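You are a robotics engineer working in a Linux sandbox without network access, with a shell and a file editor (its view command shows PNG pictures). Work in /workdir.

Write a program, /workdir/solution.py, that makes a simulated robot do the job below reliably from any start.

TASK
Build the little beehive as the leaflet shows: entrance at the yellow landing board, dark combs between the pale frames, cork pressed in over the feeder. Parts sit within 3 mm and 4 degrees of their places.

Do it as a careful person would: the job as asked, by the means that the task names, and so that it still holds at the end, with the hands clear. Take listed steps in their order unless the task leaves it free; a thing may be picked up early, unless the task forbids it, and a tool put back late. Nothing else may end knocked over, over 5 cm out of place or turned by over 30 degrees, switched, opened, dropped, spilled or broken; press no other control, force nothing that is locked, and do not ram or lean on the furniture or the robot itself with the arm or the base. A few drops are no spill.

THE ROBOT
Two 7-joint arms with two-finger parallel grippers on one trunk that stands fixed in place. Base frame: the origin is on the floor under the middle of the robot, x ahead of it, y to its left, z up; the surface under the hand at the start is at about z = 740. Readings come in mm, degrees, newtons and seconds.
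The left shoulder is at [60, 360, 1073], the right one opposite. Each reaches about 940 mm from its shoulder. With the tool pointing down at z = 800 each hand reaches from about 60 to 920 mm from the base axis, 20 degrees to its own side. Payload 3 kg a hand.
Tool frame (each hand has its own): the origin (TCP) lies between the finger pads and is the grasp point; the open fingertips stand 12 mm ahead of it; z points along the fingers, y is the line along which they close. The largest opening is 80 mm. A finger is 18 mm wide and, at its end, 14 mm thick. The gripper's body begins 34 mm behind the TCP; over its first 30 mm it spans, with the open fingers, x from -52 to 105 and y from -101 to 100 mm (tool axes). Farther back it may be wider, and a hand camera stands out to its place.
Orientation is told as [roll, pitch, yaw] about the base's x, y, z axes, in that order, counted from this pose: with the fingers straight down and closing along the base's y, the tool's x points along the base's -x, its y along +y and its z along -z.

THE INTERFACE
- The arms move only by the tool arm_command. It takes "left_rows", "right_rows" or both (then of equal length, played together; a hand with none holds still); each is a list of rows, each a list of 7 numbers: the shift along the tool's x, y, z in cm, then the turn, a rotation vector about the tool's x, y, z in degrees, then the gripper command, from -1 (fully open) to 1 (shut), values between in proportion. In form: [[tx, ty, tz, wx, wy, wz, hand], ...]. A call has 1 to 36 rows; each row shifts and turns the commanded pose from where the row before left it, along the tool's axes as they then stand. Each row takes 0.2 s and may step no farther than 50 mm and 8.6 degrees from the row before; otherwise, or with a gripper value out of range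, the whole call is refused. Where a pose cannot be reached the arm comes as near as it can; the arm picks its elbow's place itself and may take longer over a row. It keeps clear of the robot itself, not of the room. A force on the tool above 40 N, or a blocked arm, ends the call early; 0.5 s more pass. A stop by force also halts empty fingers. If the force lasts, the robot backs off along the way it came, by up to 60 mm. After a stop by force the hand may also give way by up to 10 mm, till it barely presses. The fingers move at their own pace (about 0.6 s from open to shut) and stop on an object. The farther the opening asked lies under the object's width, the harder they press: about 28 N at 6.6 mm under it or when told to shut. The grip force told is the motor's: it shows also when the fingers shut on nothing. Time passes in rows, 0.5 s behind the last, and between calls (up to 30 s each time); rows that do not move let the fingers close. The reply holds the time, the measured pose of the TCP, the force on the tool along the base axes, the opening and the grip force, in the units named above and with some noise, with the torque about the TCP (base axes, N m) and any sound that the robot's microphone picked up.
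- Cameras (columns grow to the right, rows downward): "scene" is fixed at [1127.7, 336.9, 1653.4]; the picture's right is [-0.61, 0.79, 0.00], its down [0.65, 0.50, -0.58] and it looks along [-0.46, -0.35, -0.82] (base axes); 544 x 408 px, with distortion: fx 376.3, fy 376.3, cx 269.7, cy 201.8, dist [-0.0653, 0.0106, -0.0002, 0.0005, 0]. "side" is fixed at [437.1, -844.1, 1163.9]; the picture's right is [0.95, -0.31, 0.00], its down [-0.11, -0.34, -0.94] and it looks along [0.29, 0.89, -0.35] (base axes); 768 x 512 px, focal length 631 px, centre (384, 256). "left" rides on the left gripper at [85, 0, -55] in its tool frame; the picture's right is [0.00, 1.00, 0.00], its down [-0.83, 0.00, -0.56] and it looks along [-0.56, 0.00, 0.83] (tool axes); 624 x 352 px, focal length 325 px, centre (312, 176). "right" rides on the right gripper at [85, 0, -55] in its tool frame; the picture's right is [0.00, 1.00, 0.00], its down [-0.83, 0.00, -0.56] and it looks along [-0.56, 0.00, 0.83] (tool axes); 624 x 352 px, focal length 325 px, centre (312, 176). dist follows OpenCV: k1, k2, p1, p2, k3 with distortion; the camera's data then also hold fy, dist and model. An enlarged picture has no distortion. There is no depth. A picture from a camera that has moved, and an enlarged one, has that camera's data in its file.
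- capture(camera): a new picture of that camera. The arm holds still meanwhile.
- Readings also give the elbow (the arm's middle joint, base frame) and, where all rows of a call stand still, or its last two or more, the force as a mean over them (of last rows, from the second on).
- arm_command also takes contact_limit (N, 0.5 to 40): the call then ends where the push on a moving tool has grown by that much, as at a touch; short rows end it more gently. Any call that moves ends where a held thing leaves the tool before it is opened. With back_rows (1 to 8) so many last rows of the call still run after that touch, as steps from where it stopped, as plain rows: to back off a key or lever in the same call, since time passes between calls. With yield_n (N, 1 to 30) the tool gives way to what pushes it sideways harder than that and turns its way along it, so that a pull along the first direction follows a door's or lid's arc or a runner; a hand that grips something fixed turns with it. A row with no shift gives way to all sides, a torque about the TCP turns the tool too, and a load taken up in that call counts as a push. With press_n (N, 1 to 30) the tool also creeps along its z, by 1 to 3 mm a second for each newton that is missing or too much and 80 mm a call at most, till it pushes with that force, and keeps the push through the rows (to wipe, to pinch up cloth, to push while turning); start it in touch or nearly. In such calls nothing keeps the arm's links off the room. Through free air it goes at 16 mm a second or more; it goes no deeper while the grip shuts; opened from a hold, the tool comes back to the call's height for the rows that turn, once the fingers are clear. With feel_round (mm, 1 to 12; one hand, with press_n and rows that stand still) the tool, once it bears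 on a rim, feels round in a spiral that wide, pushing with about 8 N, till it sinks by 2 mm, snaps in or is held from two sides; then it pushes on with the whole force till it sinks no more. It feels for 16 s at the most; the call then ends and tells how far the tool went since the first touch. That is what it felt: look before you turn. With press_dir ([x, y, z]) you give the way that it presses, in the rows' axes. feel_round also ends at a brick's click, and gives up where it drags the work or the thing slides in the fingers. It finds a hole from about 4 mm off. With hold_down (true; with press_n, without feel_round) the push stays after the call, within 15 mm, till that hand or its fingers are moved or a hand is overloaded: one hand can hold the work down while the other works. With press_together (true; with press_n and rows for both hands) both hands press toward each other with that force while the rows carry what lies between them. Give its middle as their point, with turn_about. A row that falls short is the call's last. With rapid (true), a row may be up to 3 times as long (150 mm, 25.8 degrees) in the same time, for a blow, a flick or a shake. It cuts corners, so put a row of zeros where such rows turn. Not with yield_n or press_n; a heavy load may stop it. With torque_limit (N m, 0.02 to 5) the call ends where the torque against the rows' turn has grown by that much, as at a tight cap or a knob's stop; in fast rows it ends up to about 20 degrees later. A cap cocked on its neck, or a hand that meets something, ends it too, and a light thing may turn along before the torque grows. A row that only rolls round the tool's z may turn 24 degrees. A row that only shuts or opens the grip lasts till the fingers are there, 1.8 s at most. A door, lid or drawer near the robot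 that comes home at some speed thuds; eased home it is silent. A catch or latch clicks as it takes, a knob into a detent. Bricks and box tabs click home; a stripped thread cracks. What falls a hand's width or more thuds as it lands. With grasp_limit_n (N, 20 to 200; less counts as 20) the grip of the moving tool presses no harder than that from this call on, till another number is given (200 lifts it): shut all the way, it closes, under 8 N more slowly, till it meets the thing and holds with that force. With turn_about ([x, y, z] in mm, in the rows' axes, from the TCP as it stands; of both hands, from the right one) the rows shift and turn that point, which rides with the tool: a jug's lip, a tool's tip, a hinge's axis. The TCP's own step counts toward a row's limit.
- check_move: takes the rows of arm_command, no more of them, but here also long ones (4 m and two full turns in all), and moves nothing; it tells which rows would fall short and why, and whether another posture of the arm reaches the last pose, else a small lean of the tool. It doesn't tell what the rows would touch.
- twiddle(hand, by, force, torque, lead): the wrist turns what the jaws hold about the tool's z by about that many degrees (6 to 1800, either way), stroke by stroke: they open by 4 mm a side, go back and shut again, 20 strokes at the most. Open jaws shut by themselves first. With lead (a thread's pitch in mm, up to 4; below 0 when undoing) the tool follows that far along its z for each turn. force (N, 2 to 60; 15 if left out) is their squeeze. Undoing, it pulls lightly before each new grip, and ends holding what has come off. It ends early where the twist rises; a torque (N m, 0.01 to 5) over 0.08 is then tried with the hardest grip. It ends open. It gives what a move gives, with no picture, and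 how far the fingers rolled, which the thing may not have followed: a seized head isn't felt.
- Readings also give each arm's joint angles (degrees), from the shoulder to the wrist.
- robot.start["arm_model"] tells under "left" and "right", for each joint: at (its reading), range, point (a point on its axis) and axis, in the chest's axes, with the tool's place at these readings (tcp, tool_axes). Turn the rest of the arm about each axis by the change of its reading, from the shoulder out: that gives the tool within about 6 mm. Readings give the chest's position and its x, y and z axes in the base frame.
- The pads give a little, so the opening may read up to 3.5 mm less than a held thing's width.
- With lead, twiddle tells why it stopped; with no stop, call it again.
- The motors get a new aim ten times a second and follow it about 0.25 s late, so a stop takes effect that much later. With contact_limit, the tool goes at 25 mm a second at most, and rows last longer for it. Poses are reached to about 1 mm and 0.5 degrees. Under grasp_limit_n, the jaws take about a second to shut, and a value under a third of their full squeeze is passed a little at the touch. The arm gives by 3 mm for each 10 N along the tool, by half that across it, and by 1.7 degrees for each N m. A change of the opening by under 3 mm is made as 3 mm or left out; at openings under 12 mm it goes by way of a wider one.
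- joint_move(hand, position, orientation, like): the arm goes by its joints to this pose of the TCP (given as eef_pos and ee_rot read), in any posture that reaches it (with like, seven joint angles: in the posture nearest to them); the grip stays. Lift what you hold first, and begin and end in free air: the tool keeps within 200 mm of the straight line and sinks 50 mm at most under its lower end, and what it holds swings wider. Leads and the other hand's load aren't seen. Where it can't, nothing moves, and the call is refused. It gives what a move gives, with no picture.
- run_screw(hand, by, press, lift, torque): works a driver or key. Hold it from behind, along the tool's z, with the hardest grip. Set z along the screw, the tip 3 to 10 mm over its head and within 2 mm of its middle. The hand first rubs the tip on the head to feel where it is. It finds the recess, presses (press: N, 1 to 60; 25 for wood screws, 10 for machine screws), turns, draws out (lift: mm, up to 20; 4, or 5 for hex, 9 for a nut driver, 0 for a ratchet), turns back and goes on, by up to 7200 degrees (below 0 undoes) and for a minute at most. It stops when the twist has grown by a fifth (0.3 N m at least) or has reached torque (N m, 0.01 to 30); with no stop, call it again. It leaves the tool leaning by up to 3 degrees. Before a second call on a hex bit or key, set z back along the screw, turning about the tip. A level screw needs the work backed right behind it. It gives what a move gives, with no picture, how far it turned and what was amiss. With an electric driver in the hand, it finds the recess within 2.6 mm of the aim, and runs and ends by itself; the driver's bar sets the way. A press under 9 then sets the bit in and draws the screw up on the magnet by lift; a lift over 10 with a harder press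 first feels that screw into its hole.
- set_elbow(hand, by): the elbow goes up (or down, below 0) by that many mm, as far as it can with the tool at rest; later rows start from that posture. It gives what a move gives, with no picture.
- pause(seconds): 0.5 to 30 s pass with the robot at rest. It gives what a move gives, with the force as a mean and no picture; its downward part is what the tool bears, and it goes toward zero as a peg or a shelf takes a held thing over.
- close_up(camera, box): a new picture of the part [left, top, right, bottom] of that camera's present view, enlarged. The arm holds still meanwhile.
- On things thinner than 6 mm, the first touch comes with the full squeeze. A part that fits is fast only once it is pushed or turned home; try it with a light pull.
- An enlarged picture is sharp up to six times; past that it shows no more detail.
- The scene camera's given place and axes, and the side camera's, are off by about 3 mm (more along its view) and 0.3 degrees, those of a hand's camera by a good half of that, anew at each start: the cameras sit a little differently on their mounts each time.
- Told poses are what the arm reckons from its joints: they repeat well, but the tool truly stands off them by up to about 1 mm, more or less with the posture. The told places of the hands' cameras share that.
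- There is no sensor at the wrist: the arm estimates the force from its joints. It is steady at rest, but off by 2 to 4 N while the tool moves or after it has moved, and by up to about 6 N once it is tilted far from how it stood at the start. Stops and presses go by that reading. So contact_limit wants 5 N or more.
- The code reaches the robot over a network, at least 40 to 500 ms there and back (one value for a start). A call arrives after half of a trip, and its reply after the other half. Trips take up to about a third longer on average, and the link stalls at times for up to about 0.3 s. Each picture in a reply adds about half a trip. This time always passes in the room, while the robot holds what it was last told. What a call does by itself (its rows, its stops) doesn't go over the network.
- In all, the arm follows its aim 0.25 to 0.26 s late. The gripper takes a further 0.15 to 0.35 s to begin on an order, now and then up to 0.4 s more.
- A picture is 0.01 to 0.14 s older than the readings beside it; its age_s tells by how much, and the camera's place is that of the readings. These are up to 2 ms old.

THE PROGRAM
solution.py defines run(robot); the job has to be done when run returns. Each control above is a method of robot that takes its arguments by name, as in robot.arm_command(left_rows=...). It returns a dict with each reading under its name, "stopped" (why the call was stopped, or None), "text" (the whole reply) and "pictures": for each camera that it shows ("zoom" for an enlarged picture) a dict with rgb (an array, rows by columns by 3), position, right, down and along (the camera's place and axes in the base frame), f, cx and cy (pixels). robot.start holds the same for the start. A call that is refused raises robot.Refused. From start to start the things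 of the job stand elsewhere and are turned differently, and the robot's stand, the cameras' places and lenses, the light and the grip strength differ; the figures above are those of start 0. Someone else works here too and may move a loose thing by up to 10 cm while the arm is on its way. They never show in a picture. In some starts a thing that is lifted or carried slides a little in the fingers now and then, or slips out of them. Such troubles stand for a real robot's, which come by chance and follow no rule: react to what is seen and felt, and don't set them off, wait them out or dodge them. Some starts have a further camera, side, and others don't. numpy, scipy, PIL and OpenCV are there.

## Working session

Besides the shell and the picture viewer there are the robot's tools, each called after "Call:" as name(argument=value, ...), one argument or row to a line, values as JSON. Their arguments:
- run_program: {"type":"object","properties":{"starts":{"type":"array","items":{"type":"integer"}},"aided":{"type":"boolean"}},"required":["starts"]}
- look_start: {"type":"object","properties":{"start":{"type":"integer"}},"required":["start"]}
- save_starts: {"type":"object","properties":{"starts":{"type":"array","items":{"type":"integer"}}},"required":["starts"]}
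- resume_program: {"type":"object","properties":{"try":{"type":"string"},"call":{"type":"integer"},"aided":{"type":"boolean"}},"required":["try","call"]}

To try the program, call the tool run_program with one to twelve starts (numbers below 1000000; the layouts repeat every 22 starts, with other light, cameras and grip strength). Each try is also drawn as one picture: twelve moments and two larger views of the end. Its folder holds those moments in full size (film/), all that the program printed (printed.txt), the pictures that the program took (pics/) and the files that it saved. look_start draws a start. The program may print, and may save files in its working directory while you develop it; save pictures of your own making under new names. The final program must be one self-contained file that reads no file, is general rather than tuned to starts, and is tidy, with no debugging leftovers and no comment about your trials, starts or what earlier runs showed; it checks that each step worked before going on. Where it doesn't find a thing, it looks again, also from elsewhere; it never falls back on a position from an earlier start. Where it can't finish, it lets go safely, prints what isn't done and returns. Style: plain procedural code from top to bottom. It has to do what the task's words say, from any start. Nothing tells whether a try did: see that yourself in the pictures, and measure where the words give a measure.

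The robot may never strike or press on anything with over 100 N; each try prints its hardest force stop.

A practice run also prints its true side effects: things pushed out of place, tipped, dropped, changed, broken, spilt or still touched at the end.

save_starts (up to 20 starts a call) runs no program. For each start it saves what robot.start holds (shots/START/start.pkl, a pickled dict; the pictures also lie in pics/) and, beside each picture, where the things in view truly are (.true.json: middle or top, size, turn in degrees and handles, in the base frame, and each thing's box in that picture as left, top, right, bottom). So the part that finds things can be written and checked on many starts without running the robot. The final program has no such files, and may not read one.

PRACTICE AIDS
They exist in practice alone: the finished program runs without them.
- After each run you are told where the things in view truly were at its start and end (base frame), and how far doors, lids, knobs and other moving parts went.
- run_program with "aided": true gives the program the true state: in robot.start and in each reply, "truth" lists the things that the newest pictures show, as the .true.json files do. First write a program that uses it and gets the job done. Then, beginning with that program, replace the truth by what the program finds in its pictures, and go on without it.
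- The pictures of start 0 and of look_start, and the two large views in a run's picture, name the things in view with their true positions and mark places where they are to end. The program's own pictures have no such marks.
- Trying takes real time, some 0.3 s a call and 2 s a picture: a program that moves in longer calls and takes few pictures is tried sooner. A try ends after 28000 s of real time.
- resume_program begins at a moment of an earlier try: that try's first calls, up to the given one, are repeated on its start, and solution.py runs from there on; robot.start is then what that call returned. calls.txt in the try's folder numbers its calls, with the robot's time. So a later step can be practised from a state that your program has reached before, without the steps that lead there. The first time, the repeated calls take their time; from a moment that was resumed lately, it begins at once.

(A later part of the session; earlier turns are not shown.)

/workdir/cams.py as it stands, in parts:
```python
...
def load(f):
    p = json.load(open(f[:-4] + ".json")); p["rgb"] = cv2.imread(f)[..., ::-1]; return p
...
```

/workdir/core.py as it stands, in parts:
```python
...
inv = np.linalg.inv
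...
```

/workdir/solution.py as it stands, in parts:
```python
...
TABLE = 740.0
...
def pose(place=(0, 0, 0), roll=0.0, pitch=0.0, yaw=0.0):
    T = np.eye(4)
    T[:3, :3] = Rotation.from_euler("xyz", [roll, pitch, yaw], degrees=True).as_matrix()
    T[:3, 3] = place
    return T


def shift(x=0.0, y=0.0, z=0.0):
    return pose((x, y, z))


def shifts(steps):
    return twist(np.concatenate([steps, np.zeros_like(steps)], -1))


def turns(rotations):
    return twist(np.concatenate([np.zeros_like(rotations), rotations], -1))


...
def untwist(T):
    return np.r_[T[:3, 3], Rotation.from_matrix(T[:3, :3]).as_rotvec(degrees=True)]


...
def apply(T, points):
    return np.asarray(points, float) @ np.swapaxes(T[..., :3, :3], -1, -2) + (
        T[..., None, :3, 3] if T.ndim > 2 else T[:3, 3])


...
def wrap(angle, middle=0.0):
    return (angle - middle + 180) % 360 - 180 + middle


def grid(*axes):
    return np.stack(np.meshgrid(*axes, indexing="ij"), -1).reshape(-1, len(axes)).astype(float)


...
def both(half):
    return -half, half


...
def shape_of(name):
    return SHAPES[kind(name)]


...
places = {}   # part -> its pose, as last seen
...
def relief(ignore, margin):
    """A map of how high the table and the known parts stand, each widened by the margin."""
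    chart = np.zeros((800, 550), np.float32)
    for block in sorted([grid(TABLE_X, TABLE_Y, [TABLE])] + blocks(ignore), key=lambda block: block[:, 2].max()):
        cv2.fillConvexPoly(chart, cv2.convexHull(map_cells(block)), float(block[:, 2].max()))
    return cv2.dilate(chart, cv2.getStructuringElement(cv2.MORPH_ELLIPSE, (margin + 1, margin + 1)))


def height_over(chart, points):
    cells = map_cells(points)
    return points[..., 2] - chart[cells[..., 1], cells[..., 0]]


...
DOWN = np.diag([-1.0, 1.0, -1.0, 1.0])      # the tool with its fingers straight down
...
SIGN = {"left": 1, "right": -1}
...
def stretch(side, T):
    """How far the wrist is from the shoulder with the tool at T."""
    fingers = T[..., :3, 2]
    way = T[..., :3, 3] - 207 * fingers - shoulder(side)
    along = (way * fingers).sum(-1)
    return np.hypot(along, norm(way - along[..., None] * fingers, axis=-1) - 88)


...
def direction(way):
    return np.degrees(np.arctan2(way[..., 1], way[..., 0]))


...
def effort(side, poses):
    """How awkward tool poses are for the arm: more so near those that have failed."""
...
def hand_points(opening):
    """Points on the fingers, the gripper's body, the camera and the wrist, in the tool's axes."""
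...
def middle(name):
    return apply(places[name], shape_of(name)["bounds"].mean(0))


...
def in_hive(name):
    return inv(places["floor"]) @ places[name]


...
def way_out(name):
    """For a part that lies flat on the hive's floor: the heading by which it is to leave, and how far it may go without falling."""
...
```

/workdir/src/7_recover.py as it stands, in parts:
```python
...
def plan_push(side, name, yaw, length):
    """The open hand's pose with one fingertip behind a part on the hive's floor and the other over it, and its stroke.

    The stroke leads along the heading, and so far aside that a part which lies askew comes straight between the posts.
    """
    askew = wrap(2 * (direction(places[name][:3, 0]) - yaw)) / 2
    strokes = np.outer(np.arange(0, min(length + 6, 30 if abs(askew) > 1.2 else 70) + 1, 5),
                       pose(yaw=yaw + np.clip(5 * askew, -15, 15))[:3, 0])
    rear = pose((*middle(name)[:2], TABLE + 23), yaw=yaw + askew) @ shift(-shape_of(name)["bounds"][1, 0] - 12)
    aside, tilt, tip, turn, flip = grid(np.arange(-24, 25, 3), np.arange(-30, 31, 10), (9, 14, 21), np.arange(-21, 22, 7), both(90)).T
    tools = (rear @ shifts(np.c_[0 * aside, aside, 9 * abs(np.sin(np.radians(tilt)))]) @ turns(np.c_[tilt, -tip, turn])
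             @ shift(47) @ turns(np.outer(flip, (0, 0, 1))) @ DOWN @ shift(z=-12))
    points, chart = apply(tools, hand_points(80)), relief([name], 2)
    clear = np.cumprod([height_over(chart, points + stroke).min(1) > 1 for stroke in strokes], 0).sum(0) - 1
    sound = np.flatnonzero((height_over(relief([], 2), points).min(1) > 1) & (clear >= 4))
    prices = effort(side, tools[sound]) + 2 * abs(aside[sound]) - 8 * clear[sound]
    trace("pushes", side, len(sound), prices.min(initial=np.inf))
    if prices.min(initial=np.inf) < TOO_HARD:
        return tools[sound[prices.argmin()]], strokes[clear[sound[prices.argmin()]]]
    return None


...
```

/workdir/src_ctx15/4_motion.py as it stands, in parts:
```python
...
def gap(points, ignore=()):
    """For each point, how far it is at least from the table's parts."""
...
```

```bash
cd /workdir && sed -n 200,340p src/4_motion.py && sed -n 1,110p src/6_take.py && grep -n "def relief" -A32 src/*.py && grep -n "def hand_points" -A16 src/*.py
```

```text
    distance, tilt = apart(A, unturned)
    count = int(np.ceil(max(distance / 42, (abs(turn) + tilt) / 8, 1e-6)))
    shares = np.r_[0.3, 0.7, np.ones(count - 1), 0.7, 0.3] if count > 1 else np.ones(1)
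    spin, path = untwist(inv(A) @ unturned)[3:], []
    for s in np.cumsum(shares) / shares.sum():
        T = pose(yaw=turn * s) @ A @ twist(np.r_[0, 0, 0, spin * s])
        T[:3, 3] = A[:3, 3] + (B - A)[:3, 3] * s
        path.append(T)
    return path


def high_over(side, T):
    """A pose in free air over T, where the arm may change its posture."""
    if sideways(T):
        return drawn_in(side, raised(shift(max(0, 620 - T[0, 3])) @ T, CLEAR_Z + 70), LONGEST - 15)
    return drawn_in(side, raised(T, CLEAR_Z + 110), LONGEST - 15)


def rise(robot, side, height=CLEAR_Z, **options):
    start = hands[side]["aim"]
    if sideways(start):
        return move(robot, side, raised(start, TABLE + 150), high_over(side, start), **options)
    return move(robot, side, drawn_in(side, raised(start, height), LONGEST), **options)


def change_posture(robot, side, goal):
    """Takes a hand high over the goal, with the arm in the posture that suits the goal best."""
    hand, T = hands[side], high_over(side, goal)
    joints = solve(side, T[None], postures(side, goal[None])[0])[0][0]
    rise(robot, side, CLEAR_Z + 110, rest=0)
    try:
        reply = note(robot.joint_move(hand=side, position=T[:3, 3].tolist(), orientation=orientation(T), like=joints.tolist()))
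        there = not reply["stopped"]
        hand["aim"] = T if there else hand["tool"]
        trace("follow", side, reply, 0)
        check_holds()
    except robot.Refused:
        trace("refused")
        way = arm_at(side, np.linspace(hand["joints"], joints, 3 + int(abs(joints - hand["joints"]).sum() / 8)))[0]
        there = move(robot, side, *(raised(between, CLEAR_Z + 60) for between in way[1:-1]), T)
    trace("joints", hand["joints"], joints)
    if not there:
        raise Setback(f"the {side} arm did not get into its posture")


def straighten(robot, side):
    """Brings an arm that is twisted, or whose tool leans far, into its usual posture."""
    hand = hands[side]
    if lean(hand["aim"]) > 42 or abs(hand["joints"][4]) > 90:
        y = np.clip(hand["aim"][1, 3] * SIGN[side], 200, 500) * SIGN[side]
        change_posture(robot, side, pose((620, y, CLEAR_Z), yaw=-45 * SIGN[side]) @ DOWN)


def travel(robot, side, goal, height=CLEAR_Z):
    """Goes up, over and down to a goal at which the tool leans little."""
    hand = hands[side]
    straighten(robot, side)
    drifted = abs(hand["joints"][2]) > (45 if hand["joints"][1] > -20 else 30)
    for anew in (drifted and not hand["holds"] and apart(hand["aim"], goal)[0] > 150, True):
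        if anew:
            change_posture(robot, side, goal)
        start = hand["aim"]
        if norm((goal - start)[:2, 3]) < 12 and apart(start, goal)[1] < 5:
            path = line(start, goal)
        else:
            up, over = drawn_in(side, raised(start, height), LONGEST), drawn_in(side, raised(goal, height), LONGEST)
            path = line(start, up) + swing(side, up, over) + line(over, goal)
        there = follow(robot, side, path + [goal])
        if hand["stopped"] or (there and abs(hand["joints"][[0, 2]]).max() < 110):
            break
    if not there:
        raise Setback(f"the {side} arm did not get where it was sent")
    hand["aim"] = hand["aim"] @ twist(0.3 * untwist(inv(hand["aim"]) @ hand["tool"]))


def reach(robot, side, goal, *onward):
    """Goes to a goal at which the tool may lean anyhow, if the arm can also go on from there through the poses given."""
    change_posture(robot, side, goal)
    over = raised(goal, TABLE + 150) if sideways(goal) else drawn_in(side, raised(goal, CLEAR_Z + 30), LONGEST)
    text = robot.check_move(**rows_along(side, [over, goal, *onward]))["text"]
    trace("reach", text)
    if "fall short" in text:
        raise Setback(f"the {side} arm would fall short")
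    if not (move(robot, side, over, rest=0) and move(robot, side, goal, step=20)):
        raise Setback(f"the {side} arm did not get where it was sent")


def stand_back(robot, side):
    rest = pose((470, 520 * SIGN[side], 1130)) @ DOWN
    if apart(rest, hands[side]["aim"])[0] > 30:
        travel(robot, side, rest)


def set_opening(robot, side, width):
    hands[side]["grip"] = float(1 - width / 40)
    return follow(robot, side, [hands[side]["aim"]])


def look(robot, side):
    reply = note(robot.capture(camera=side))
    check_holds()
    return view_of(reply["pictures"][side], side)


def look_closely(robot, side, points):
    """An enlarged picture that holds the points."""
    seen = apply(inv(hands[side]["tool"] @ CAMERA), points)
    at = PICTURE / 2 + FOCAL * seen[:, :2] / np.maximum(seen[:, 2:], 1)
    half = PICTURE / 2 * np.clip(((np.ptp(at, axis=0) + 20) / PICTURE).max(), 0.25, 1)
    centre = np.clip((at.min(0) + at.max(0)) / 2, half, PICTURE - half)
    frame = [int(round(edge)) for edge in (*centre - half, *centre + half)]
    return view_of(note(robot.close_up(camera=side, box=frame))["pictures"]["zoom"], side)


def viewpoint(side, target, distance, yaw, slant=25.0):
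    """The tool pose from which the camera has the target in full view, slant degrees from straight down."""
    T = pose(target, pitch=25 - slant, yaw=yaw) @ DOWN
    return drawn_in(side, T @ shift(-85 + 0.42 * distance, 0, 55 - 0.91 * distance), LONGEST - 15)


def gap(points, ignore=()):
    """For each point, how far it is at least from the table's parts."""
    least = np.full(points.shape[:-1], 1000.0)
    for name, place in places.items():
        if name not in ignore:
            local = apply(inv(place), points.reshape(-1, 3))
            for planes in shape_of(name)["solids"]:
                least = np.minimum(least, (local @ planes[:, :3].T - planes[:, 3]).max(1).reshape(least.shape))
    return least


def hand_points(opening):
    """Points on the fingers, the gripper's body, the camera and the wrist, in the tool's axes."""
    half = opening / 2
    return np.r_[grid([-9, 0, 9], [-half - 14, -half, half, half + 14], [12, 1, -10]), grid(both(11), both(half + 24), [-22]),
                 grid(np.linspace(-36, 36, 6), np.linspace(-104, 104, 15), [-31]),
                 grid(both(36), np.linspace(-104, 104, 9), [-64, -100]),
                 grid(np.linspace(-54, 108, 12), [-26, 0, 26], [-42, -90]), grid([-54, 108], [-19, -13, -6, 6, 13, 19], [-42]),
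                 grid(np.linspace(-70, 70, 5), np.linspace(-70, 70, 5), [-140, -190])]


# ---------------------------------------------------------------- taking a part

# Where the tool holds each kind of part (y, z in the part's axes), and how wide the part is there.
HOLDS = {"long wall": (3.5, -20, 16), "entrance wall": (0, -18, 9), "vent wall": (0, -18, 9), "feeder": (0, 3, 23),
         "comb": (0, 3, 16), "pale frame": (0, 3, 16), "cover": (0, 25.5, 26), "cork": (0, 26, 30), "roof": (0, 78, 16)}
ROUND = ("cover", "cork")
PLAY = 16       # how much wider than the part the fingers open to go round it


def grasps(name):
    """The ways to hold a part: tool poses in its axes."""
    y, z, _ = HOLDS[kind(name)]
    ways = grid([0, -18, 18] if name == "cork" else [0], np.arange(0, 360, {"cork": 15, "cover": 90}.get(name, 180)))
    return np.array([pose((0, y, z), pitch=pitch, yaw=yaw) @ DOWN for pitch, yaw in ways])


def choose_grasp(side, name, goals):
    """The grasp that leaves the hand room and suits the wrist best, both here and at one of the goals."""
    options = []
    for grasp in grasps(name):
        T = places[name] @ grasp
        room = gap(apply(T, hand_points(HOLDS[kind(name)][2] + PLAY)), [name]).min()
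        for goal in goals:
            ends = abs(wrist_turn(side, T)), abs(wrist_turn(side, goal @ grasp))
            options.append((max(ends) + 0.2 * min(ends) + 3 * lean(T) + 30 * max(0, 6 - room), room, grasp))
    _, room, grasp = min(options, key=lambda option: option[0])
    trace("grasp", name, room, grasp)
    if room < -1:
        astray.add(name)
        raise Setback(f"there is no room for the hand at the {name}")
    return grasp


def close_on(robot, side, name, grasp, width):
    """Shuts the fingers, which are round the part, and eases it up. A part that lies askew comes straight as it rises."""
    hand, T, opening = hands[side], hands[side]["aim"], hands[side]["opening"]
    face = places[name][:3, :3] @ grasp[:3, 1]
    up = (0, 0, 1) - face[2] * face * (abs(face[2]) < 0.6 and name in WALLS + FRAMES)     # as out of a slot
    if not set_opening(robot, side, 0) or not width - 4 < hand["opening"] < opening - 3:
        mistaken.append((name, places[name]))
        set_opening(robot, side, opening + 2)
        move(robot, side, T @ shift(z=-40), step=10)
        raise Setback(f"the fingers missed the {name}")
    hand.update({"holds": name, "held": inv(grasp), "taken": inv(grasp), "taken at": T})
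    rose = move(robot, side, shift(*28 * up) @ T, step=8, rest=0)
    if rose and hand["opening"] > width + 3:
        rose = move(robot, side, shift(*28 * up + (0, 0, 50)) @ T, step=8, rest=2)
    if not rose or hand["opening"] > width + 4:
        mistaken.append((name, T @ inv(grasp)))
        move(robot, side, T, step=6, contact_limit=6)
        let_go(robot, side)
        astray.add(name)
        raise Setback(f"the {name} did not come up straight")


def take(robot, side, name, goals):
    """Picks a waiting part up, so that it can go to one of the goals."""
    width = HOLDS[kind(name)][2]
    hands[side]["grip"] = 1 - (width + PLAY) / 40
    for _ in range(4):
        grasp = choose_grasp(side, name, goals)
        T = places[name] @ grasp
        travel(robot, side, drawn_in(side, raised(T @ shift(z=T[2, 3] - CLEAR_Z), CLEAR_Z)))
        if not see_again(robot, side, name):
            continue
        above = drawn_in(side, places[name] @ grasp @ shift(z=-50), LONGEST + 2)
        if not (move(robot, side, above) and confirm(name, look(robot, side), known=True)):
            continue
        level(name)
        T, waited[name] = places[name] @ grasp, places[name]
        if move(robot, side, T @ shift(z=-35), T, step=8, contact_limit=12):
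            close_on(robot, side, name, grasp, width)
            return travel(robot, side, drawn_in(side, raised(T, CLEAR_Z)))
        move(robot, side, above)
    astray.add(name)
    raise Setback(f"there is no way to the {name}")


def let_go(robot, side, wider=12):
    hand = hands[side]
    hand["holds"] = None
    set_opening(robot, side, hand["opening"] + wider)
    move(robot, side, hand["aim"] @ shift(z=-30), step=10, rest=0)


def carry(side, T):
    """The tool pose that brings the held part to T."""
    return T @ inv(hands[side]["held"])


def set_aside(robot, side, name, seats=()):
    """Stands a part on a free spot of the table, well in from its near edge."""
    reach = shape_of(name)["bounds"][1]
    inside = grid(np.linspace(-reach[0], reach[0], 15), np.linspace(-reach[1], reach[1], 11), [8])
    options = []
    for x, y, yaw in grid(np.arange(580, 790, 20), np.arange(200, 680, 20) * SIGN[side], [0, 90, 180, 270]):
        T = pose((x, y, TABLE), yaw=yaw)
        points = apply(T, inside)
        room = min(gap(points, [name]).min(), (points[:, 0] - TABLE_X[0]).min() + 20,
                   (TABLE_Y[1] - abs(points[:, 1])).min() + 40)
        options.append((min(room, 50) - 0.05 * abs(x - 760) - 0.05 * abs(wrap(yaw - heading(places[name]))), T))
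    goal = max(options, key=lambda option: option[0])[1]
    if not hands[side]["holds"]:
        take(robot, side, name, [goal])
    travel(robot, side, carry(side, shift(z=25) @ goal))
    move(robot, side, carry(side, shift(z=-1) @ goal), step=3, contact_limit=6)
    let_go(robot, side)
    level(name)


src/3_vision.py:303:def relief(ignore, margin):
src/3_vision.py-304-    """A map of how high the table and the known parts stand, each widened by the margin."""
src/3_vision.py-305-    chart = np.zeros((800, 550), np.float32)
src/3_vision.py-306-    for block in sorted([grid(TABLE_X, TABLE_Y, [TABLE])] + blocks(ignore), key=lambda block: block[:, 2].max()):
src/3_vision.py-307-        cv2.fillConvexPoly(chart, cv2.convexHull(map_cells(block)), float(block[:, 2].max()))
src/3_vision.py-308-    return cv2.dilate(chart, cv2.getStructuringElement(cv2.MORPH_ELLIPSE, (margin + 1, margin + 1)))
src/3_vision.py-309-
src/3_vision.py-310-
src/3_vision.py-311-def height_over(chart, points):
src/3_vision.py-312-    cells = map_cells(points)
src/3_vision.py-313-    return points[..., 2] - chart[cells[..., 1], cells[..., 0]]
src/3_vision.py-314-
src/3_vision.py-315-
src/3_vision.py-316-def backdrop(view, name):
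src/3_vision.py-317-    """Draws the table and the other known parts. Gives each pixel's depth, and the colour that is to be expected there."""
src/3_vision.py-318-    rows, columns = view["image"].shape[:2]
src/3_vision.py-319-    rays = np.c_[(grid(np.arange(0.5, rows, 2), np.arange(0.5, columns, 2))[:, ::-1] - view["centre"]) / view["f"],
src/3_vision.py-320-                 np.ones(rows * columns // 4)]
src/3_vision.py-321-    depths, colours = np.full(len(rays), 3000.0), np.zeros((len(rays), 3))
src/3_vision.py-322-    for other, place in {**places, "table": np.eye(4)}.items():
src/3_vision.py-323-        model, eye = shape_of(other), inv(place) @ camera(view)
src/3_vision.py-324-        ways = rays @ eye[:3, :3].T
src/3_vision.py-325-        near = np.flatnonzero(first_hits(eye[:3, 3], ways, [box(*model["bounds"].T)["planes"]])[0] < depths * (other != name))
src/3_vision.py-326-        lengths, which, _ = first_hits(eye[:3, 3], ways[near], model["solids"])
src/3_vision.py-327-        nearer = lengths < depths[near]
src/3_vision.py-328-        depths[near[nearer]], colours[near[nearer]] = lengths[nearer], model["paints"][which[nearer]]
src/3_vision.py-329-    for place, solids in view["blockers"]:
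src/3_vision.py-330-        eye = inv(place) @ camera(view)
src/3_vision.py-331-        depths = np.minimum(depths, first_hits(eye[:3, 3], rays @ eye[:3, :3].T, solids)[0])
src/3_vision.py-332-    return (values.reshape(rows // 2, columns // 2, -1).repeat(2, 0).repeat(2, 1) for values in (depths, colours))
src/3_vision.py-333-
src/3_vision.py-334-
src/3_vision.py-335-def evidence_in(view, name):
src/4_motion.py:331:def hand_points(opening):
src/4_motion.py-332-    """Points on the fingers, the gripper's body, the camera and the wrist, in the tool's axes."""
src/4_motion.py-333-    half = opening / 2
src/4_motion.py-334-    return np.r_[grid([-9, 0, 9], [-half - 14, -half, half, half + 14], [12, 1, -10]), grid(both(11), both(half + 24), [-22]),
src/4_motion.py-335-                 grid(np.linspace(-36, 36, 6), np.linspace(-104, 104, 15), [-31]),
src/4_motion.py-336-                 grid(both(36), np.linspace(-104, 104, 9), [-64, -100]),
src/4_motion.py-337-                 grid(np.linspace(-54, 108, 12), [-26, 0, 26], [-42, -90]), grid([-54, 108], [-19, -13, -6, 6, 13, 19], [-42]),
src/4_motion.py-338-                 grid(np.linspace(-70, 70, 5), np.linspace(-70, 70, 5), [-140, -190])]
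src/4_motion.py-339-
src/4_motion.py-340-
```

```bash
cd /workdir && cat src/8_steps.py
```

```text
# ---------------------------------------------------------------- step 1: the floor

def overreach(floor):
    """By how much a hive at this pose stands too far off for an upright hand, too near the table's edge, or too askew."""
    over = {"left": np.r_[grid([0], both(62), [250]), grid(both(96), [0], [252])], "right": grid(both(64), [0], [256])}
    farthest = max(stretch(side, shifts(apply(floor, points)) @ DOWN).max() for side, points in over.items())
    return max(farthest - LONGEST, TABLE_X[0] + 90 - floor[0, 3], abs(heading(floor) - square()) - 45)


def plan_drag(ignore):
    """The floor's poses on a clear way to a place where both hands reach all of it, and the least gap on that way."""
    options = []
    for end, merit, poses, room in drags([645, 665, 685], square() + np.array([-10, 0, 10]), ignore):
        merit -= 0.15 * abs(end[0] - 665) + 0.3 * abs(end[2] - square() + 10) + 5 * max(0, overreach(poses[-1]) + 12)
        options.append((merit, poses, room))
    return max(options, key=lambda option: option[0])[1:]


def draw_near(robot, side, name, seats=()):
    """Slides the hive to where it can be built."""
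    if built:
        watch(robot, OTHER[side], 50, 58)
        view = look(robot, side)
        if not (see_hive(view) or find_hive(view)):
            raise Setback("the hive is not to be seen")
    grasp, width = over_handle(robot, side, square() - heading(places[name]))
    if not (built or see_again(robot, side, name) and move(robot, side, places[name] @ grasp @ shift(z=-50))
            and confirm(name, look(robot, side), known=True)):
        raise Setback("the floor is not where it was")
    level(name)
    draw(robot, side, grasp, width, plan_drag([])[0])


def keep_in_reach(robot, side):
    """Has the other hand draw the hive back, if it has been moved out of reach."""
    if overreach(places["floor"]) > 0:
        travel(robot, side, pose((640, 480 * SIGN[side], CLEAR_Z + 30)) @ DOWN)
        attempt(robot, draw_near, OTHER[side], "floor")


def prepare_floor(robot):
    calibrate(robot, "left", "cover", (-140, -60, 30))
    travel(robot, "left", viewpoint("left", middle("cork"), 270, -30))
    if not confirm("cork", look(robot, "left")):
        locate(robot, "left", "cork")
    attempt(robot, set_aside, "left", "cover")
    if plan_drag([])[1] < 6 and plan_drag(["cork"])[1] > plan_drag([])[1]:
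        attempt(robot, set_aside, "left", "cork")
    attempt(robot, draw_near, "left", "floor")
    calibrate(robot, "left", "floor", (60, 0, -70, -140))
    stand_back(robot, "left")
    calibrate(robot, "right", "floor", (-140, -70, 60, 0))


# ---------------------------------------------------------------- watching the hive

IN_HAND = np.array([10, 0.4, 10, 0.15, 8, 0.4])     # a flat part, which may slide between the pads
BY_KNOB = np.array([3, 3, 5, 4, 4, 3])


def watch(robot, side, yaw, slant):
    """Sends the other hand to where its camera sees the hive and what this hand holds over it."""
    hands[OTHER[side]]["grip"] = -1.0
    goal = viewpoint(OTHER[side], apply(places["floor"], (0, 0, 150)), 500, yaw * SIGN[side], slant)
    if apart(goal, hands[OTHER[side]]["aim"])[0] > 30:
        travel(robot, OTHER[side], goal, TABLE + 340)


def measure(robot, side, name, likely, doubt, others):
    """Measures the hive, and a part in or over it, in pictures of both hands. Tells whether the part was seen.

    likely() gives the part's likeliest pose and others() those that it may have gone to, once the hive is measured.
    """
    corners = np.r_[apply(places["floor"], grid(both(107), both(77), [70, 125])),
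                    apply(places[name], grid(*shape_of(name)["bounds"].T))]
    views = [look(robot, side), look_closely(robot, OTHER[side], corners)]
    eye_doubts = {side: EYE_DOUBT, OTHER[side]: 2 * EYE_DOUBT}
    if not see_hive(views[1]):
        found = find_hive(look(robot, OTHER[side]))
        raise Setback("the hive has moved" if found else "the hive is not to be seen")
    level("floor")
    floor = places["floor"]
    move_hive(*fit_together(views, [("floor", floor, HIVE, floor)], (5, 4, 3, 2), eye_doubts))
    T, share = track(name, likely(), views, doubt, others(), places[name])
    if share > 0.4:
        hive, T = fit_together(views, [("floor", floor, HIVE, places["floor"]), (name, likely(), doubt, T)],
                               (3, 2, 1.5), eye_doubts)
        move_hive(hive)
        places[name] = T
    trace("measure", name, untwist(inv(likely()) @ T), share, "each", [edge_share(n, U, [v]) for n, U in ((name, T), ("floor", places["floor"])) for v in views], places["floor"])
    return share > 0.4


def see_held(robot, side):
    """Measures how the part sits in the fingers, where it may have slid or swung."""
    hand = hands[side]
    name = hand["holds"]
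    if kind(name) == "long wall" and hand["opening"] < 12:      # the pads have left the rail
        hand["taken"][1, 3] = 0
    slides = grid(np.arange(-12, 13, 1.5), [0], np.arange(-6, 27, 1.5), [0], np.arange(-24, 25, 1.5), [0])
    if not measure(robot, side, name, lambda: hand["tool"] @ hand["taken"], BY_KNOB if name in ROUND else IN_HAND,
                   lambda: hand["tool"] @ twist(slides) @ hand["taken"]):
        raise Setback(f"no clear view of the {name} in the hand")
    hand["held"] = inv(hand["tool"]) @ places[name]


def hover(robot, side, seat, height):
    """Brings the held part over its seat, and measures both the hive and how the part sits in the fingers."""
    for up in (height + 25, height):
        travel(robot, side, carry(side, places["floor"] @ shift(z=up) @ seat), CLEAR_Z + 20 if up > height else TABLE)
        see_held(robot, side)


def check_seat(robot, side, name, seat):
    """Looks whether a part that has been let go sits in its place."""
    astray.add(name)
    travel(robot, side, raised(hands[side]["aim"], CLEAR_Z + 30))
    places[name] = places["floor"] @ seat
    jams = grid([0], [0], np.arange(0, 100, 1.5), [0], np.arange(-9, 9.1, 1.5), [0])
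    seen = measure(robot, side, name, lambda: places["floor"] @ seat, np.array([5, 5, 20, 0.7, 5, 3]),
                   lambda: places["floor"] @ seat @ twist(jams))
    trace("seat", name, off_seat(name, seat))
    if not seen or off_seat(name, seat) > 3.5:
        raise Setback(f"the {name} does not sit in its place")
    astray.discard(name)
    built[name] = seat


def settle(robot, side, T, tip):
    """Brings the held part to T, closely at its point tip."""
    hand = hands[side]
    move(robot, side, carry(side, T), step=12, rest=2)
    for _ in range(3):
        miss = apply(T, tip) - apply(places[hand["holds"]], tip)
        if norm(miss) < 0.6:
            break
        move(robot, side, shift(*0.8 * miss) @ hand["aim"], rest=2)


def bring(robot, side, name, seats):
    """Sees to it that the hand holds the part, and gives the seat that suits the wrist best."""
    if not hands[side]["holds"]:
        take(robot, side, name, [places["floor"] @ seat for seat in seats])
    return min(seats, key=lambda seat: abs(wrist_turn(side, carry(side, places["floor"] @ seat))))


# ---------------------------------------------------------------- steps 2 to 7: walls and frames

def ease_in(robot, side, mouth, corner, stages, **options):
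    """Works the held part into its opening by way of one lower corner. Tells whether it met no stop.

    With the part at mouth, that corner is level with the rim. A stage gives the corner's offsets toward its
    own end, toward its own face and upward, and the part's tilts toward that end and that face.
    """
    end, face = np.sign(corner[:2])

    def at(along, across, up, tip, tilt):
        return mouth @ pose(corner + (end * along, face * across, up), -face * tilt, end * tip) @ shift(*-corner)

    settle(robot, side, at(*stages[0]), corner)
    error = shift(*(hands[side]["aim"] - carry(side, at(*stages[0])))[:3, 3] * 0.5)
    path = []
    for a, b in zip(np.array(stages[:-1], float), np.array(stages[1:], float)):
        count = int(np.ceil(abs((b - a) / (1, 1, 1.2, 0.6, 3)).max()))
        path += [error @ carry(side, at(*a + (b - a) * (k + 1) / count)) for k in range(count)]
        path += path[-1:]
    return follow(robot, side, path, **options)


def toward_shoulder(side, T):
    """The sign of a part's face that looks toward the shoulder."""
    return np.sign(T[:3, 1] @ (shoulder(side) - T[:3, 3]))


def fit_wall(robot, side, name, seats):
    watch(robot, side, 25 if name in LONG_WALLS else 60, 60)
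    seat = bring(robot, side, name, seats)
    hover(robot, side, seat, 120)
    mouth = places["floor"] @ shift(z=105) @ seat
    corner = np.array([shape_of(name)["bounds"][1, 0], 4.5 * toward_shoulder(side, mouth), -105])
    tip = np.degrees(3 / corner[0])
    if not ease_in(robot, side, mouth, corner,
                   [(-2, -2, 4, tip, 25), (-2, -2, -2, tip, 25), (1.5, -2, -2, tip, 25), (1.2, -2, -2, 0, 25),
                    (1.0, 0.6, -2, 0, 25), (0.8, 1, -3, 0, 10), (0.5, 0.8, -6, 0, 0), (0.2, 0.3, -14, 0, 0)],
                   contact_limit=10):
        raise Setback(f"the {name} met a post")
    see_held(robot, side)
    miss = untwist(inv(seat) @ in_hive(name))
    trace("entered", miss)
    if miss[2] > 96 or abs(miss[:2]).max() > 5:
        raise Setback(f"the {name} missed its grooves")
    move(robot, side, shift(z=-miss[2]) @ hands[side]["aim"], step=5, contact_limit=10)
    trace("down", untwist(inv(seat) @ in_hive(name)))
    if in_hive(name)[2, 3] > seat[2, 3] + 25:
        raise Setback(f"the {name} jammed in its grooves")
    let_go(robot, side)
    check_seat(robot, side, name, seat)


def fit_frame(robot, side, name, seats):
    watch(robot, side, 70, 52)
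    seat = bring(robot, side, name, seats)
    hover(robot, side, seat, 112)
    if not move(robot, side, carry(side, places["floor"] @ shift(z=29) @ seat), step=5, contact_limit=8):
        raise Setback(f"the {name} met something in the hive")
    see_held(robot, side)
    inward = -np.sign(seat[0, 3] * seat[0, 1]) * (name == "feeder")
    across = 1.2 * abs(inward)
    ease_in(robot, side, places["floor"] @ shift(z=19) @ seat, np.array([60.5, 1e-3 * (inward or 1), -10]),
            [(-1.5, across, 4, 2.5, 0), (-1.5, across, -2.5, 2.5, 0), (0.8, across, -2.5, 2.5, 0),
             (0.8, across, -3.5, 0, 0), (0.2, across, -7, 0, 0)], contact_limit=8)
    see_held(robot, side)
    miss = untwist(inv(seat) @ in_hive(name))
    trace("entered", miss)
    if miss[2] > 16 or abs(miss[:2]).max() > 5 or abs(miss[4]) > 2.5:
        raise Setback(f"the {name} did not go between the walls")
    let_go(robot, side, 4.5)
    check_seat(robot, side, name, seat)


# ---------------------------------------------------------------- steps 8 to 10: cover, cork and roof

def fit_lid(robot, side, name, seats):
    height = {"cover": 6, "roof": 18}[name]     # how far the lid goes down into or over the hive
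    watch(robot, side, 50, 58)
    seat = bring(robot, side, name, seats)
    hover(robot, side, seat, height + 10)
    settle(robot, side, places["floor"] @ shift(z=height + 3) @ seat, np.zeros(3))
    move(robot, side, shift(z=-height - 4) @ hands[side]["aim"], step=1.5, contact_limit=7)
    trace("down", untwist(inv(seat) @ in_hive(name)))
    if in_hive(name)[2, 3] > seat[2, 3] + 4:
        raise Setback(f"the {name} did not go down")
    let_go(robot, side)
    check_seat(robot, side, name, seat)


def press_home(robot, side, T):
    """Presses with shut fingers at T, harder and harder. Tells whether something snapped in."""
    move(robot, side, shift(z=6) @ T, step=10)
    for depth in range(6, 34, 3):
        went = move(robot, side, shift(z=-depth) @ T, step=1, rest=3)
        snapped = "snap" in hands[side]["heard"]
        if snapped or not went:
            break
    move(robot, side, shift(z=30) @ T, step=10)
    return snapped


def set_cork_in(robot, side, name, seats):
    hand = hands[side]
    watch(robot, side, 50, 58)
    seat = bring(robot, side, name, seats)
    travel(robot, side, carry(side, places["floor"] @ shift(z=69) @ seat))
    for up in (23, 8):
        see_held(robot, side)
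        hole = apply(fit("cover", places["cover"], [look(robot, side)], HIVE)[0], (64, 0, 12))
        move(robot, side, shift(*hole + (0, 0, up) - places[name][:3, 3]) @ hand["aim"], rest=2)
    settle(robot, side, shift(*hole + (0, 0, 2) - places[name][:3, 3]) @ places[name], np.zeros(3))
    move(robot, side, shift(z=-14) @ hand["aim"], step=1, contact_limit=8)
    trace("cork", places[name][:3, 3] - hole, hand["force"])
    if places[name][2, 3] > hole[2] - 5:
        raise Setback("the cork missed its hole")
    let_go(robot, side)
    places[name] = shift(*hole - (0, 0, 11))


def fit_cork(robot, side, name, seats):
    if hands[side]["holds"] or off_seat(name, seats[0]) > 5:
        set_cork_in(robot, side, name, seats)
    astray.add(name)
    yaw, hole = -45 * SIGN[side], apply(places[name], (0, 0, 11))
    on_top = pose(hole + (0, 0, 26.5), yaw=yaw) @ DOWN
    set_opening(robot, side, 0)
    travel(robot, side, shift(z=20) @ on_top)
    if not press_home(robot, side, on_top) and not press_home(robot, side, on_top):
        print("The cork has had the hardest push, but was not heard to snap in.")
    set_opening(robot, side, 60)
    travel(robot, side, viewpoint(side, hole, 200, yaw, 55))
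    places[name], share = fit(name, places["floor"] @ seats[0], [look(robot, side)], np.array([3, 3, 5, 1, 1, 0.01]))
    trace("seat", name, off_seat(name, seats[0]), share)
    if share < SURE or off_seat(name, seats[0]) > 3:
        raise Setback("the cork does not sit in its hole")
    astray.discard(name)
    built[name] = seats[0]


# ---------------------------------------------------------------- the whole job

def steps():
    """The leaflet's steps from the second on: how, with which hand, which part, and its seats in the floor's axes."""
    walls = sorted(LONG_WALLS, key=lambda name: places[name][0, 3])
    grooves = sorted([pose((0, -66, 125)), pose((0, 66, 125), yaw=180)], key=lambda seat: (places["floor"] @ seat)[0, 3])
    return [*((fit_wall, "left", name, [seat]) for name, seat in zip(walls, grooves)),
            *((fit_wall, "left", name, [pose((x, 0, 125), yaw=yaw) for yaw in both(90)])
              for name, x in (("entrance wall", -96), ("vent wall", 96))),
            *((fit_frame, "right", name, [pose((x, 0, 116), yaw=yaw) for yaw in both(90)])
              for name, x in zip(FRAMES, (64, 0, -32, 32, -64))),
            (fit_lid, "left", "cover", [pose((0, 0, 119))]),
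            (fit_cork, "left", "cork", [pose((64, 0, 120), yaw=yaw) for yaw in range(0, 360, 30)]),
            (fit_lid, "right", "roof", [pose((0, 0, 113), yaw=yaw) for yaw in (0, 180)])]


def build(robot):
    stand_back(robot, "left")
    survey(robot, "right", ["roof"] + FRAMES)
    stand_back(robot, "right")
    survey(robot, "left", ["cover", "floor"] + WALLS + ["cork"])
    note_stand("frame stand", FRAMES)
    note_stand("wall stand", WALLS)
    prepare_floor(robot)
    for step in steps():
        attempt(robot, *step)


def run(robot):
    for side in SIGN:
        hands[side] = {"mount": np.zeros(6), "gain": np.ones(3), "calibrated": False, "grip": -1.0, "holds": None, "failed": [],
                       "arm": arm_of(robot.start, side)}
    note(robot.start)
    for hand in hands.values():
        hand["aim"] = hand["tool"]
    try:
        build(robot)
    except (GiveUp, Setback, robot.Refused) as trouble:
        print(f"Stopped: {trouble}")
    for side in SIGN:
        try:
            put_away(robot, side)
            stand_back(robot, side)
        except (GiveUp, Setback, robot.Refused) as trouble:
            print(f"The {side} arm is not back: {trouble}")
    undone = [name for name in PARTS if name not in built]
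    print("Not fitted: " + ", ".join(undone) if undone else "The hive is built.")
```

```bash
cd /workdir && cat > tin3.py <<'EOF'
import pickle, sys, time, numpy as np, solution as S
from solution import *
np.set_printoptions(suppress=True, precision=1, linewidth=160)
S.trace = lambda *a: None
for run in sys.argv[1:]:
    sn = pickle.load(open(f"runs/{run}/snaps.pkl", "rb"))
    name, T, merit, snap = sn[("locate", [c for tag, c in sn if tag == "locate"][-1])]
    for k in ("places", "built", "waited", "hands", "astray"):
        getattr(S, k).clear(); getattr(S, k).update(snap[k])
    yaw, length = way_out(name)
    print(run, untwist(in_hive(name)), apply(in_hive(name), shape_of(name)["bounds"].mean(0)), yaw, length, list(built))
    askew = wrap(2 * (direction(places[name][:3, 0]) - yaw)) / 2
    strokes = np.outer(np.arange(0, min(length + 6, 30 if abs(askew) > 1.2 else 70) + 1, 5), pose(yaw=yaw + np.clip(5 * askew, -15, 15))[:3, 0])
    rear = pose((*middle(name)[:2], TABLE + 23), yaw=yaw + askew) @ shift(-shape_of(name)["bounds"][1, 0] - 12)
    G = grid(np.arange(-24, 25, 3), np.arange(-30, 31, 10), (9, 14, 21), np.arange(-21, 22, 7), both(90))
    aside, tilt, tip, turn, flip = G.T
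    tools = (rear @ shifts(np.c_[0 * aside, aside, 9 * abs(np.sin(np.radians(tilt)))]) @ turns(np.c_[tilt, -tip, turn])
             @ shift(47) @ turns(np.outer(flip, (0, 0, 1))) @ DOWN @ shift(z=-12))
    P = hand_points(80)
    points, chart = apply(tools, P), relief([name], 2)
    clear = np.cumprod([height_over(chart, points + stroke).min(1) > 1 for stroke in strokes], 0).sum(0) - 1
    whole = height_over(relief([], 2), points)
    print("askew", askew, "start free of others", (clear >= 0).sum(), "clear>=4", (clear >= 4).sum(), "whole", (whole.min(1) > 1).sum())
    ok = np.flatnonzero(clear >= 4)
    for k in ok[np.argsort(-whole[ok].min(1))][:8]:
        print(G[k], clear[k], whole[k].min().round(1), P[whole[k].argmin()], [effort(s, tools[k:k+1]).round() for s in SIGN], [stretch(s, tools[k]).round() for s in SIGN])
    h = height_over(chart, points)
    k = np.flatnonzero((G[:, :4] == (0, 0, 14, 0)).all(1))
    for j in k:
        print("nominal", G[j], h[j].min().round(1), P[h[j] < 1][:10].tolist(), apply(inv(places["floor"]), points[j][h[j] < 1][:10]).round().tolist())
EOF
python3 tin3.py 079_start1080 079_start1081
```

```text
079_start1080 [  18.5  -54.9   35.3   -2.8  119.8 -132.7] [16.6 -3.1 26.5] -164.12332969280135 75.00000000000001 ['long wall 2']
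askew 2.0766920882233535 start free of others 17 clear>=4 9 whole 6
[ 12.   0.  14.   0. -90.] 6 2.0 [ 63.8 -26.  -90. ] [array([inf]), array([inf])] [np.float64(693.0), np.float64(722.0)]
[  9.   0.  14.   0. -90.] 6 2.0 [-54. -26. -90.] [array([inf]), array([inf])] [np.float64(691.0), np.float64(722.0)]
[ 12.   0.   9.   0. -90.] 6 -4.1 [-9. 40. 12.] [array([120.]), array([17.])] [np.float64(679.0), np.float64(702.0)]
[  9.   0.   9.   0. -90.] 6 -4.1 [-9. 40. 12.] [array([117.]), array([18.])] [np.float64(677.0), np.float64(702.0)]
[ 18.   0.   9.   0. -90.] 4 -4.1 [-9. 40. 12.] [array([126.]), array([16.])] [np.float64(683.0), np.float64(701.0)]
[ 15.   0.   9.   0. -90.] 4 -4.1 [-9. 40. 12.] [array([123.]), array([17.])] [np.float64(681.0), np.float64(701.0)]
[ 21.  10.   9.   0. -90.] 6 -4.1 [-9. 40. 12.] [array([87.]), array([31.])] [np.float64(659.0), np.float64(708.0)]
[ 24.  10.   9.   0. -90.] 5 -4.1 [-9. 40. 12.] [array([89.]), array([29.])] [np.float64(662.0), np.float64(708.0)]
nominal [  0.   0.  14.   0. -90.] -44.6 [[-54.0, -26.0, -42.0], [-54.0, 0.0, -42.0], [-54.0, 26.0, -42.0], [78.54545454545453, -26.0, -42.0], [-54.0, -19.0, -42.0], [-54.0, -13.0, -42.0], [-54.0, -6.0, -42.0], [-54.0, 6.0, -42.0], [-54.0, 13.0, -42.0], [-54.0, 19.0, -42.0]] [[-75.0, -60.0, 80.0], [-49.0, -60.0, 87.0], [-24.0, -59.0, 93.0], [-79.0, 72.0, 80.0], [-68.0, -60.0, 82.0], [-62.0, -60.0, 84.0], [-55.0, -60.0, 85.0], [-44.0, -59.0, 88.0], [-37.0, -59.0, 90.0], [-31.0, -59.0, 91.0]]
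nominal [ 0.  0. 14.  0. 90.] -44.6 [[49.09090909090909, -26.0, -42.0], [49.09090909090909, 0.0, -42.0], [49.09090909090909, 26.0, -42.0], [63.81818181818181, -26.0, -42.0], [63.81818181818181, 0.0, -42.0], [63.81818181818181, 26.0, -42.0]] [[-24.0, -54.0, 93.0], [-50.0, -55.0, 87.0], [-75.0, -56.0, 80.0], [-24.0, -68.0, 93.0], [-49.0, -69.0, 87.0], [-74.0, -70.0, 80.0]]
079_start1081 [  17.6  -54.8   35.6   -2.6  118.7 -133. ] [15.5 -3.1 26.2] -164.21855083632977 75.0 ['long wall 2']
askew 2.392488743588274 start free of others 10 clear>=4 5 whole 1
[  9.   0.   9.   0. -90.] 5 -3.5 [-9. 40. 12.] [array([118.]), array([17.])] [np.float64(677.0), np.float64(702.0)]
[ 12.   0.   9.   0. -90.] 5 -3.5 [-9. 40. 12.] [array([120.]), array([17.])] [np.float64(679.0), np.float64(701.0)]
[ 15.   0.   9.   0. -90.] 5 -3.5 [-9. 40. 12.] [array([124.]), array([16.])] [np.float64(681.0), np.float64(701.0)]
[ 21.  10.   9.   0. -90.] 5 -3.6 [-9. 40. 12.] [array([88.]), array([30.])] [np.float64(659.0), np.float64(708.0)]
[ 24.  10.   9.   0. -90.] 5 -3.6 [-9. 40. 12.] [array([89.]), array([28.])] [np.float64(661.0), np.float64(707.0)]
nominal [  0.   0.  14.   0. -90.] -44.4 [[-54.0, -26.0, -42.0], [-54.0, 0.0, -42.0], [-54.0, 26.0, -42.0], [78.54545454545453, -26.0, -42.0], [-54.0, -19.0, -42.0], [-54.0, -13.0, -42.0], [-54.0, -6.0, -42.0], [-54.0, 6.0, -42.0], [-54.0, 13.0, -42.0], [-54.0, 19.0, -42.0]] [[-75.0, -61.0, 81.0], [-50.0, -60.0, 87.0], [-25.0, -59.0, 93.0], [-81.0, 71.0, 81.0], [-69.0, -61.0, 82.0], [-63.0, -60.0, 84.0], [-56.0, -60.0, 85.0], [-44.0, -60.0, 88.0], [-38.0, -59.0, 90.0], [-32.0, -59.0, 91.0]]
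nominal [ 0.  0. 14.  0. 90.] -44.4 [[49.09090909090909, -26.0, -42.0], [49.09090909090909, 0.0, -42.0], [49.09090909090909, 26.0, -42.0], [63.81818181818181, -26.0, -42.0], [63.81818181818181, 0.0, -42.0], [63.81818181818181, 26.0, -42.0]] [[-25.0, -54.0, 93.0], [-50.0, -55.0, 87.0], [-76.0, -56.0, 81.0], [-25.0, -69.0, 93.0], [-50.0, -70.0, 87.0], [-75.0, -71.0, 81.0]]
```

```bash
cd /workdir && python3 - <<'EOF'
import re
p='src/7_recover.py'
s=open(p).read()
old="""    aside, tilt, tip, turn, flip = grid(np.arange(-24, 25, 3), np.arange(-30, 31, 10), (9, 14, 21), np.arange(-21, 22, 7), both(90)).T
"""
new="""    aside, tilt, tip, turn, flip = grid(np.arange(-24, 25, 3), np.arange(-30, 31, 10), (9, 11, 14, 21),
                                        np.arange(-21, 22, 7), both(90)).T
"""
assert old in s
s=s.replace(old,new)
old="""    sound = np.flatnonzero((height_over(relief([], 2), points).min(1) > 1) & (clear >= 4))
"""
new="""    sound = np.flatnonzero(clear >= 4)
    sound = sound[gap(points[sound], set(places) - {name}).min(1) > 3]
"""
assert old in s
s=s.replace(old,new)
open(p,'w').write(s)
EOF
sh mkexp.sh topple; sed -i 's/for run in \[\(.*\)\]:$/for run in [\1] + ["079_start1080", "079_start1081", "079_start1083", "079_start1084", "079_start1085"]:/' tin2.py; sed -n 5p tin2.py; python3 tin2.py
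```

```text
for run in ["076_start1073", "074_start1063"] + [f"078_start{k}" for k in (1072, 1073, 1074, 1076, 1077, 1078, 1079)] + ["079_start1080", "079_start1081", "079_start1083", "079_start1084", "079_start1085"]:
076_start1073 1 [-7.2  3.9 28. ] -177.2 railup | -280 120.00000000000001 [671.3  10.  -15. ] 24
    left -195 (array([ 48.5,   9.6,  42.2,  -7.2,   6.9, -87. ]), np.float64(20.0), np.float64(179.0)) 2.8
    right -195 (array([ 48.5,   9.6,  42.2,  -7.2,   6.9, -87. ]), np.float64(20.0), np.float64(179.0)) 4.0
074_start1063 0 [-49.2   0.9  25.5] 0.6 down | 80 80.0 [671.3  10.  -15. ] 22
    left 165 (array([  8.6,   1.5,  46. , -11. ,  10.9, -88.9]), np.float64(70.0), np.float64(168.0)) 3.9
    right 165 (array([ 7.5,  1.5, 43.7,  8.6,  8.7, 90.3]), np.float64(70.0), np.float64(168.0)) 6.7
078_start1072 0 [-34.2   0.   28. ] -0.2 railup | 80 95.00000000000001 [671.3  10.  -15. ] 44
    left 165 (array([ 21.7,  -0.2,  42.2,  -7.1,   7.1, -90. ]), np.float64(70.0), np.float64(164.0)) 4.3
    right 165 (array([21.7, -0.2, 42.2,  7.1,  7.1, 89.6]), np.float64(70.0), np.float64(164.0)) 7.1
078_start1073 0 [ 5.3 -2.9 26.1] 2.0 down | -100 85.00000000000001 [ 671.3   10.  -165. ] 32
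    left -165 (array([-51.7,  -2.3,  43.7,  -8.7,  -9. ,  98.7]), np.float64(30.0), np.float64(-155.0)) 2.9
    right -165 None 4.3
078_start1074 0 [-57.6   0.2  26.8] -0.3 down | 80 70.0 [671.3  10.  -15. ] 30
    left 165 (array([  3.4,  -0.2,  51. , -16.4,  16.5, -89.2]), np.float64(70.0), np.float64(163.0)) 3.2
    right 165 (array([ 3.4, -0.2, 51. , 16.5, 16.4, 88.6]), np.float64(70.0), np.float64(163.0)) 5.5
078_start1076 0 [32.1 -0.9 27.9] 0.5 railup | -100 60.0 [ 661.3   10.  -165. ] 29
    left -165 (array([-23.8,  -1.4,  42.2,  -7. ,  -7.1,  90.3]), np.float64(65.0), np.float64(-162.0)) 3.4
    right -165 (array([-23.8,  -1.4,  42.2,   7.1,  -7. , -89.3]), np.float64(65.0), np.float64(-162.0)) 5.5
078_start1077 0 [-3.4  0.1 27.7] 0.2 railup | 80 125.0 [661.3 -10.  -15. ] 15
    left 165 (array([ 52.9,   3.7,  42.2,  -7. ,   6.9, -82.6]), np.float64(30.0), np.float64(166.0)) 3.4
    right 165 (array([52.9, -3.1, 42.2,  6.9,  7. , 83. ]), np.float64(30.0), np.float64(166.0)) 5.6
078_start1078 1 [-31.8   2.   36.7] -177.3 railup | -277 94.99999999999999 [681.3  10.  -15. ] 13
    left -195 (array([ 25.7,  10.7,  46. , -11.2,  10.7, -86.9]), np.float64(30.0), np.float64(178.0)) 2.2
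    right -195 None 3.3
078_start1079 0 [-14.1   4.4  26.5] 95.0 down | 170 65.0 [615.   0. -90.] 34
    left 180 (array([-19.4,  60. ,  46.2, -10.3,  29.6,  -2.1]), np.float64(30.0), np.float64(-165.0)) 2.8
    right 180 (array([-19.4,  60. ,  46.2, -10.3,  29.6,  -2.1]), np.float64(30.0), np.float64(-165.0)) 4.3
079_start1080 1 [15.8 -3.3 26.5] -178.0 down | -100 75.0 [ 671.3   10.  -165. ] 35
    left -165 (array([-40.7,  13. ,  43.5,  14.8,   1. , -87.5]), np.float64(25.0), np.float64(-155.0)) 2.4
    right -165 (array([-40.3,   0.4,  43.5,  -0.5, -14.9, -87.5]), np.float64(20.0), np.float64(-155.0)) 3.8
079_start1081 1 [15.3 -3.1 26.1] -177.7 down | -100 75.0 [ 671.3   10.  -165. ] 19
    left -165 (array([-41.3,  13. ,  43.5,  14.8,   1.1, -87.3]), np.float64(25.0), np.float64(-154.0)) 2.9
    right -165 (array([-42.9,   6.6,  46. ,  11.1, -10.7, -87.3]), np.float64(30.0), np.float64(-154.0)) 4.1
079_start1083 1 [-54.   -1.   26.3] 179.2 down | 80 75.0 [671.3  10.  -15. ] 34
    left 165 (array([  2.7,   4.2,  43.7,  -8.6,   8.7, -90.5]), np.float64(65.0), np.float64(161.0)) 3.9
    right 165 (array([  3.9,  13.1,  47.3,  -3. ,  18.9, -90.1]), np.float64(70.0), np.float64(161.0)) 6.6
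079_start1084 0 [-36.1   1.5  26. ] 1.2 down | 80 90.00000000000001 [661.3  30.  -15. ] 7
    left 165 (array([ 20.5,   2.7,  43.7,  -8.7,   8.5, -88.5]), np.float64(70.0), np.float64(171.0)) 4.3
    right 165 (array([20.5,  2.7, 43.7,  8.6,  8.7, 90.9]), np.float64(70.0), np.float64(171.0)) 6.7Traceback (most recent call last):
  File "/workdir/tin2.py", line 11, in <module>
    yaw, length = way_out(name)
    ^^^^^^^^^^^
TypeError: cannot unpack non-iterable NoneType object
```

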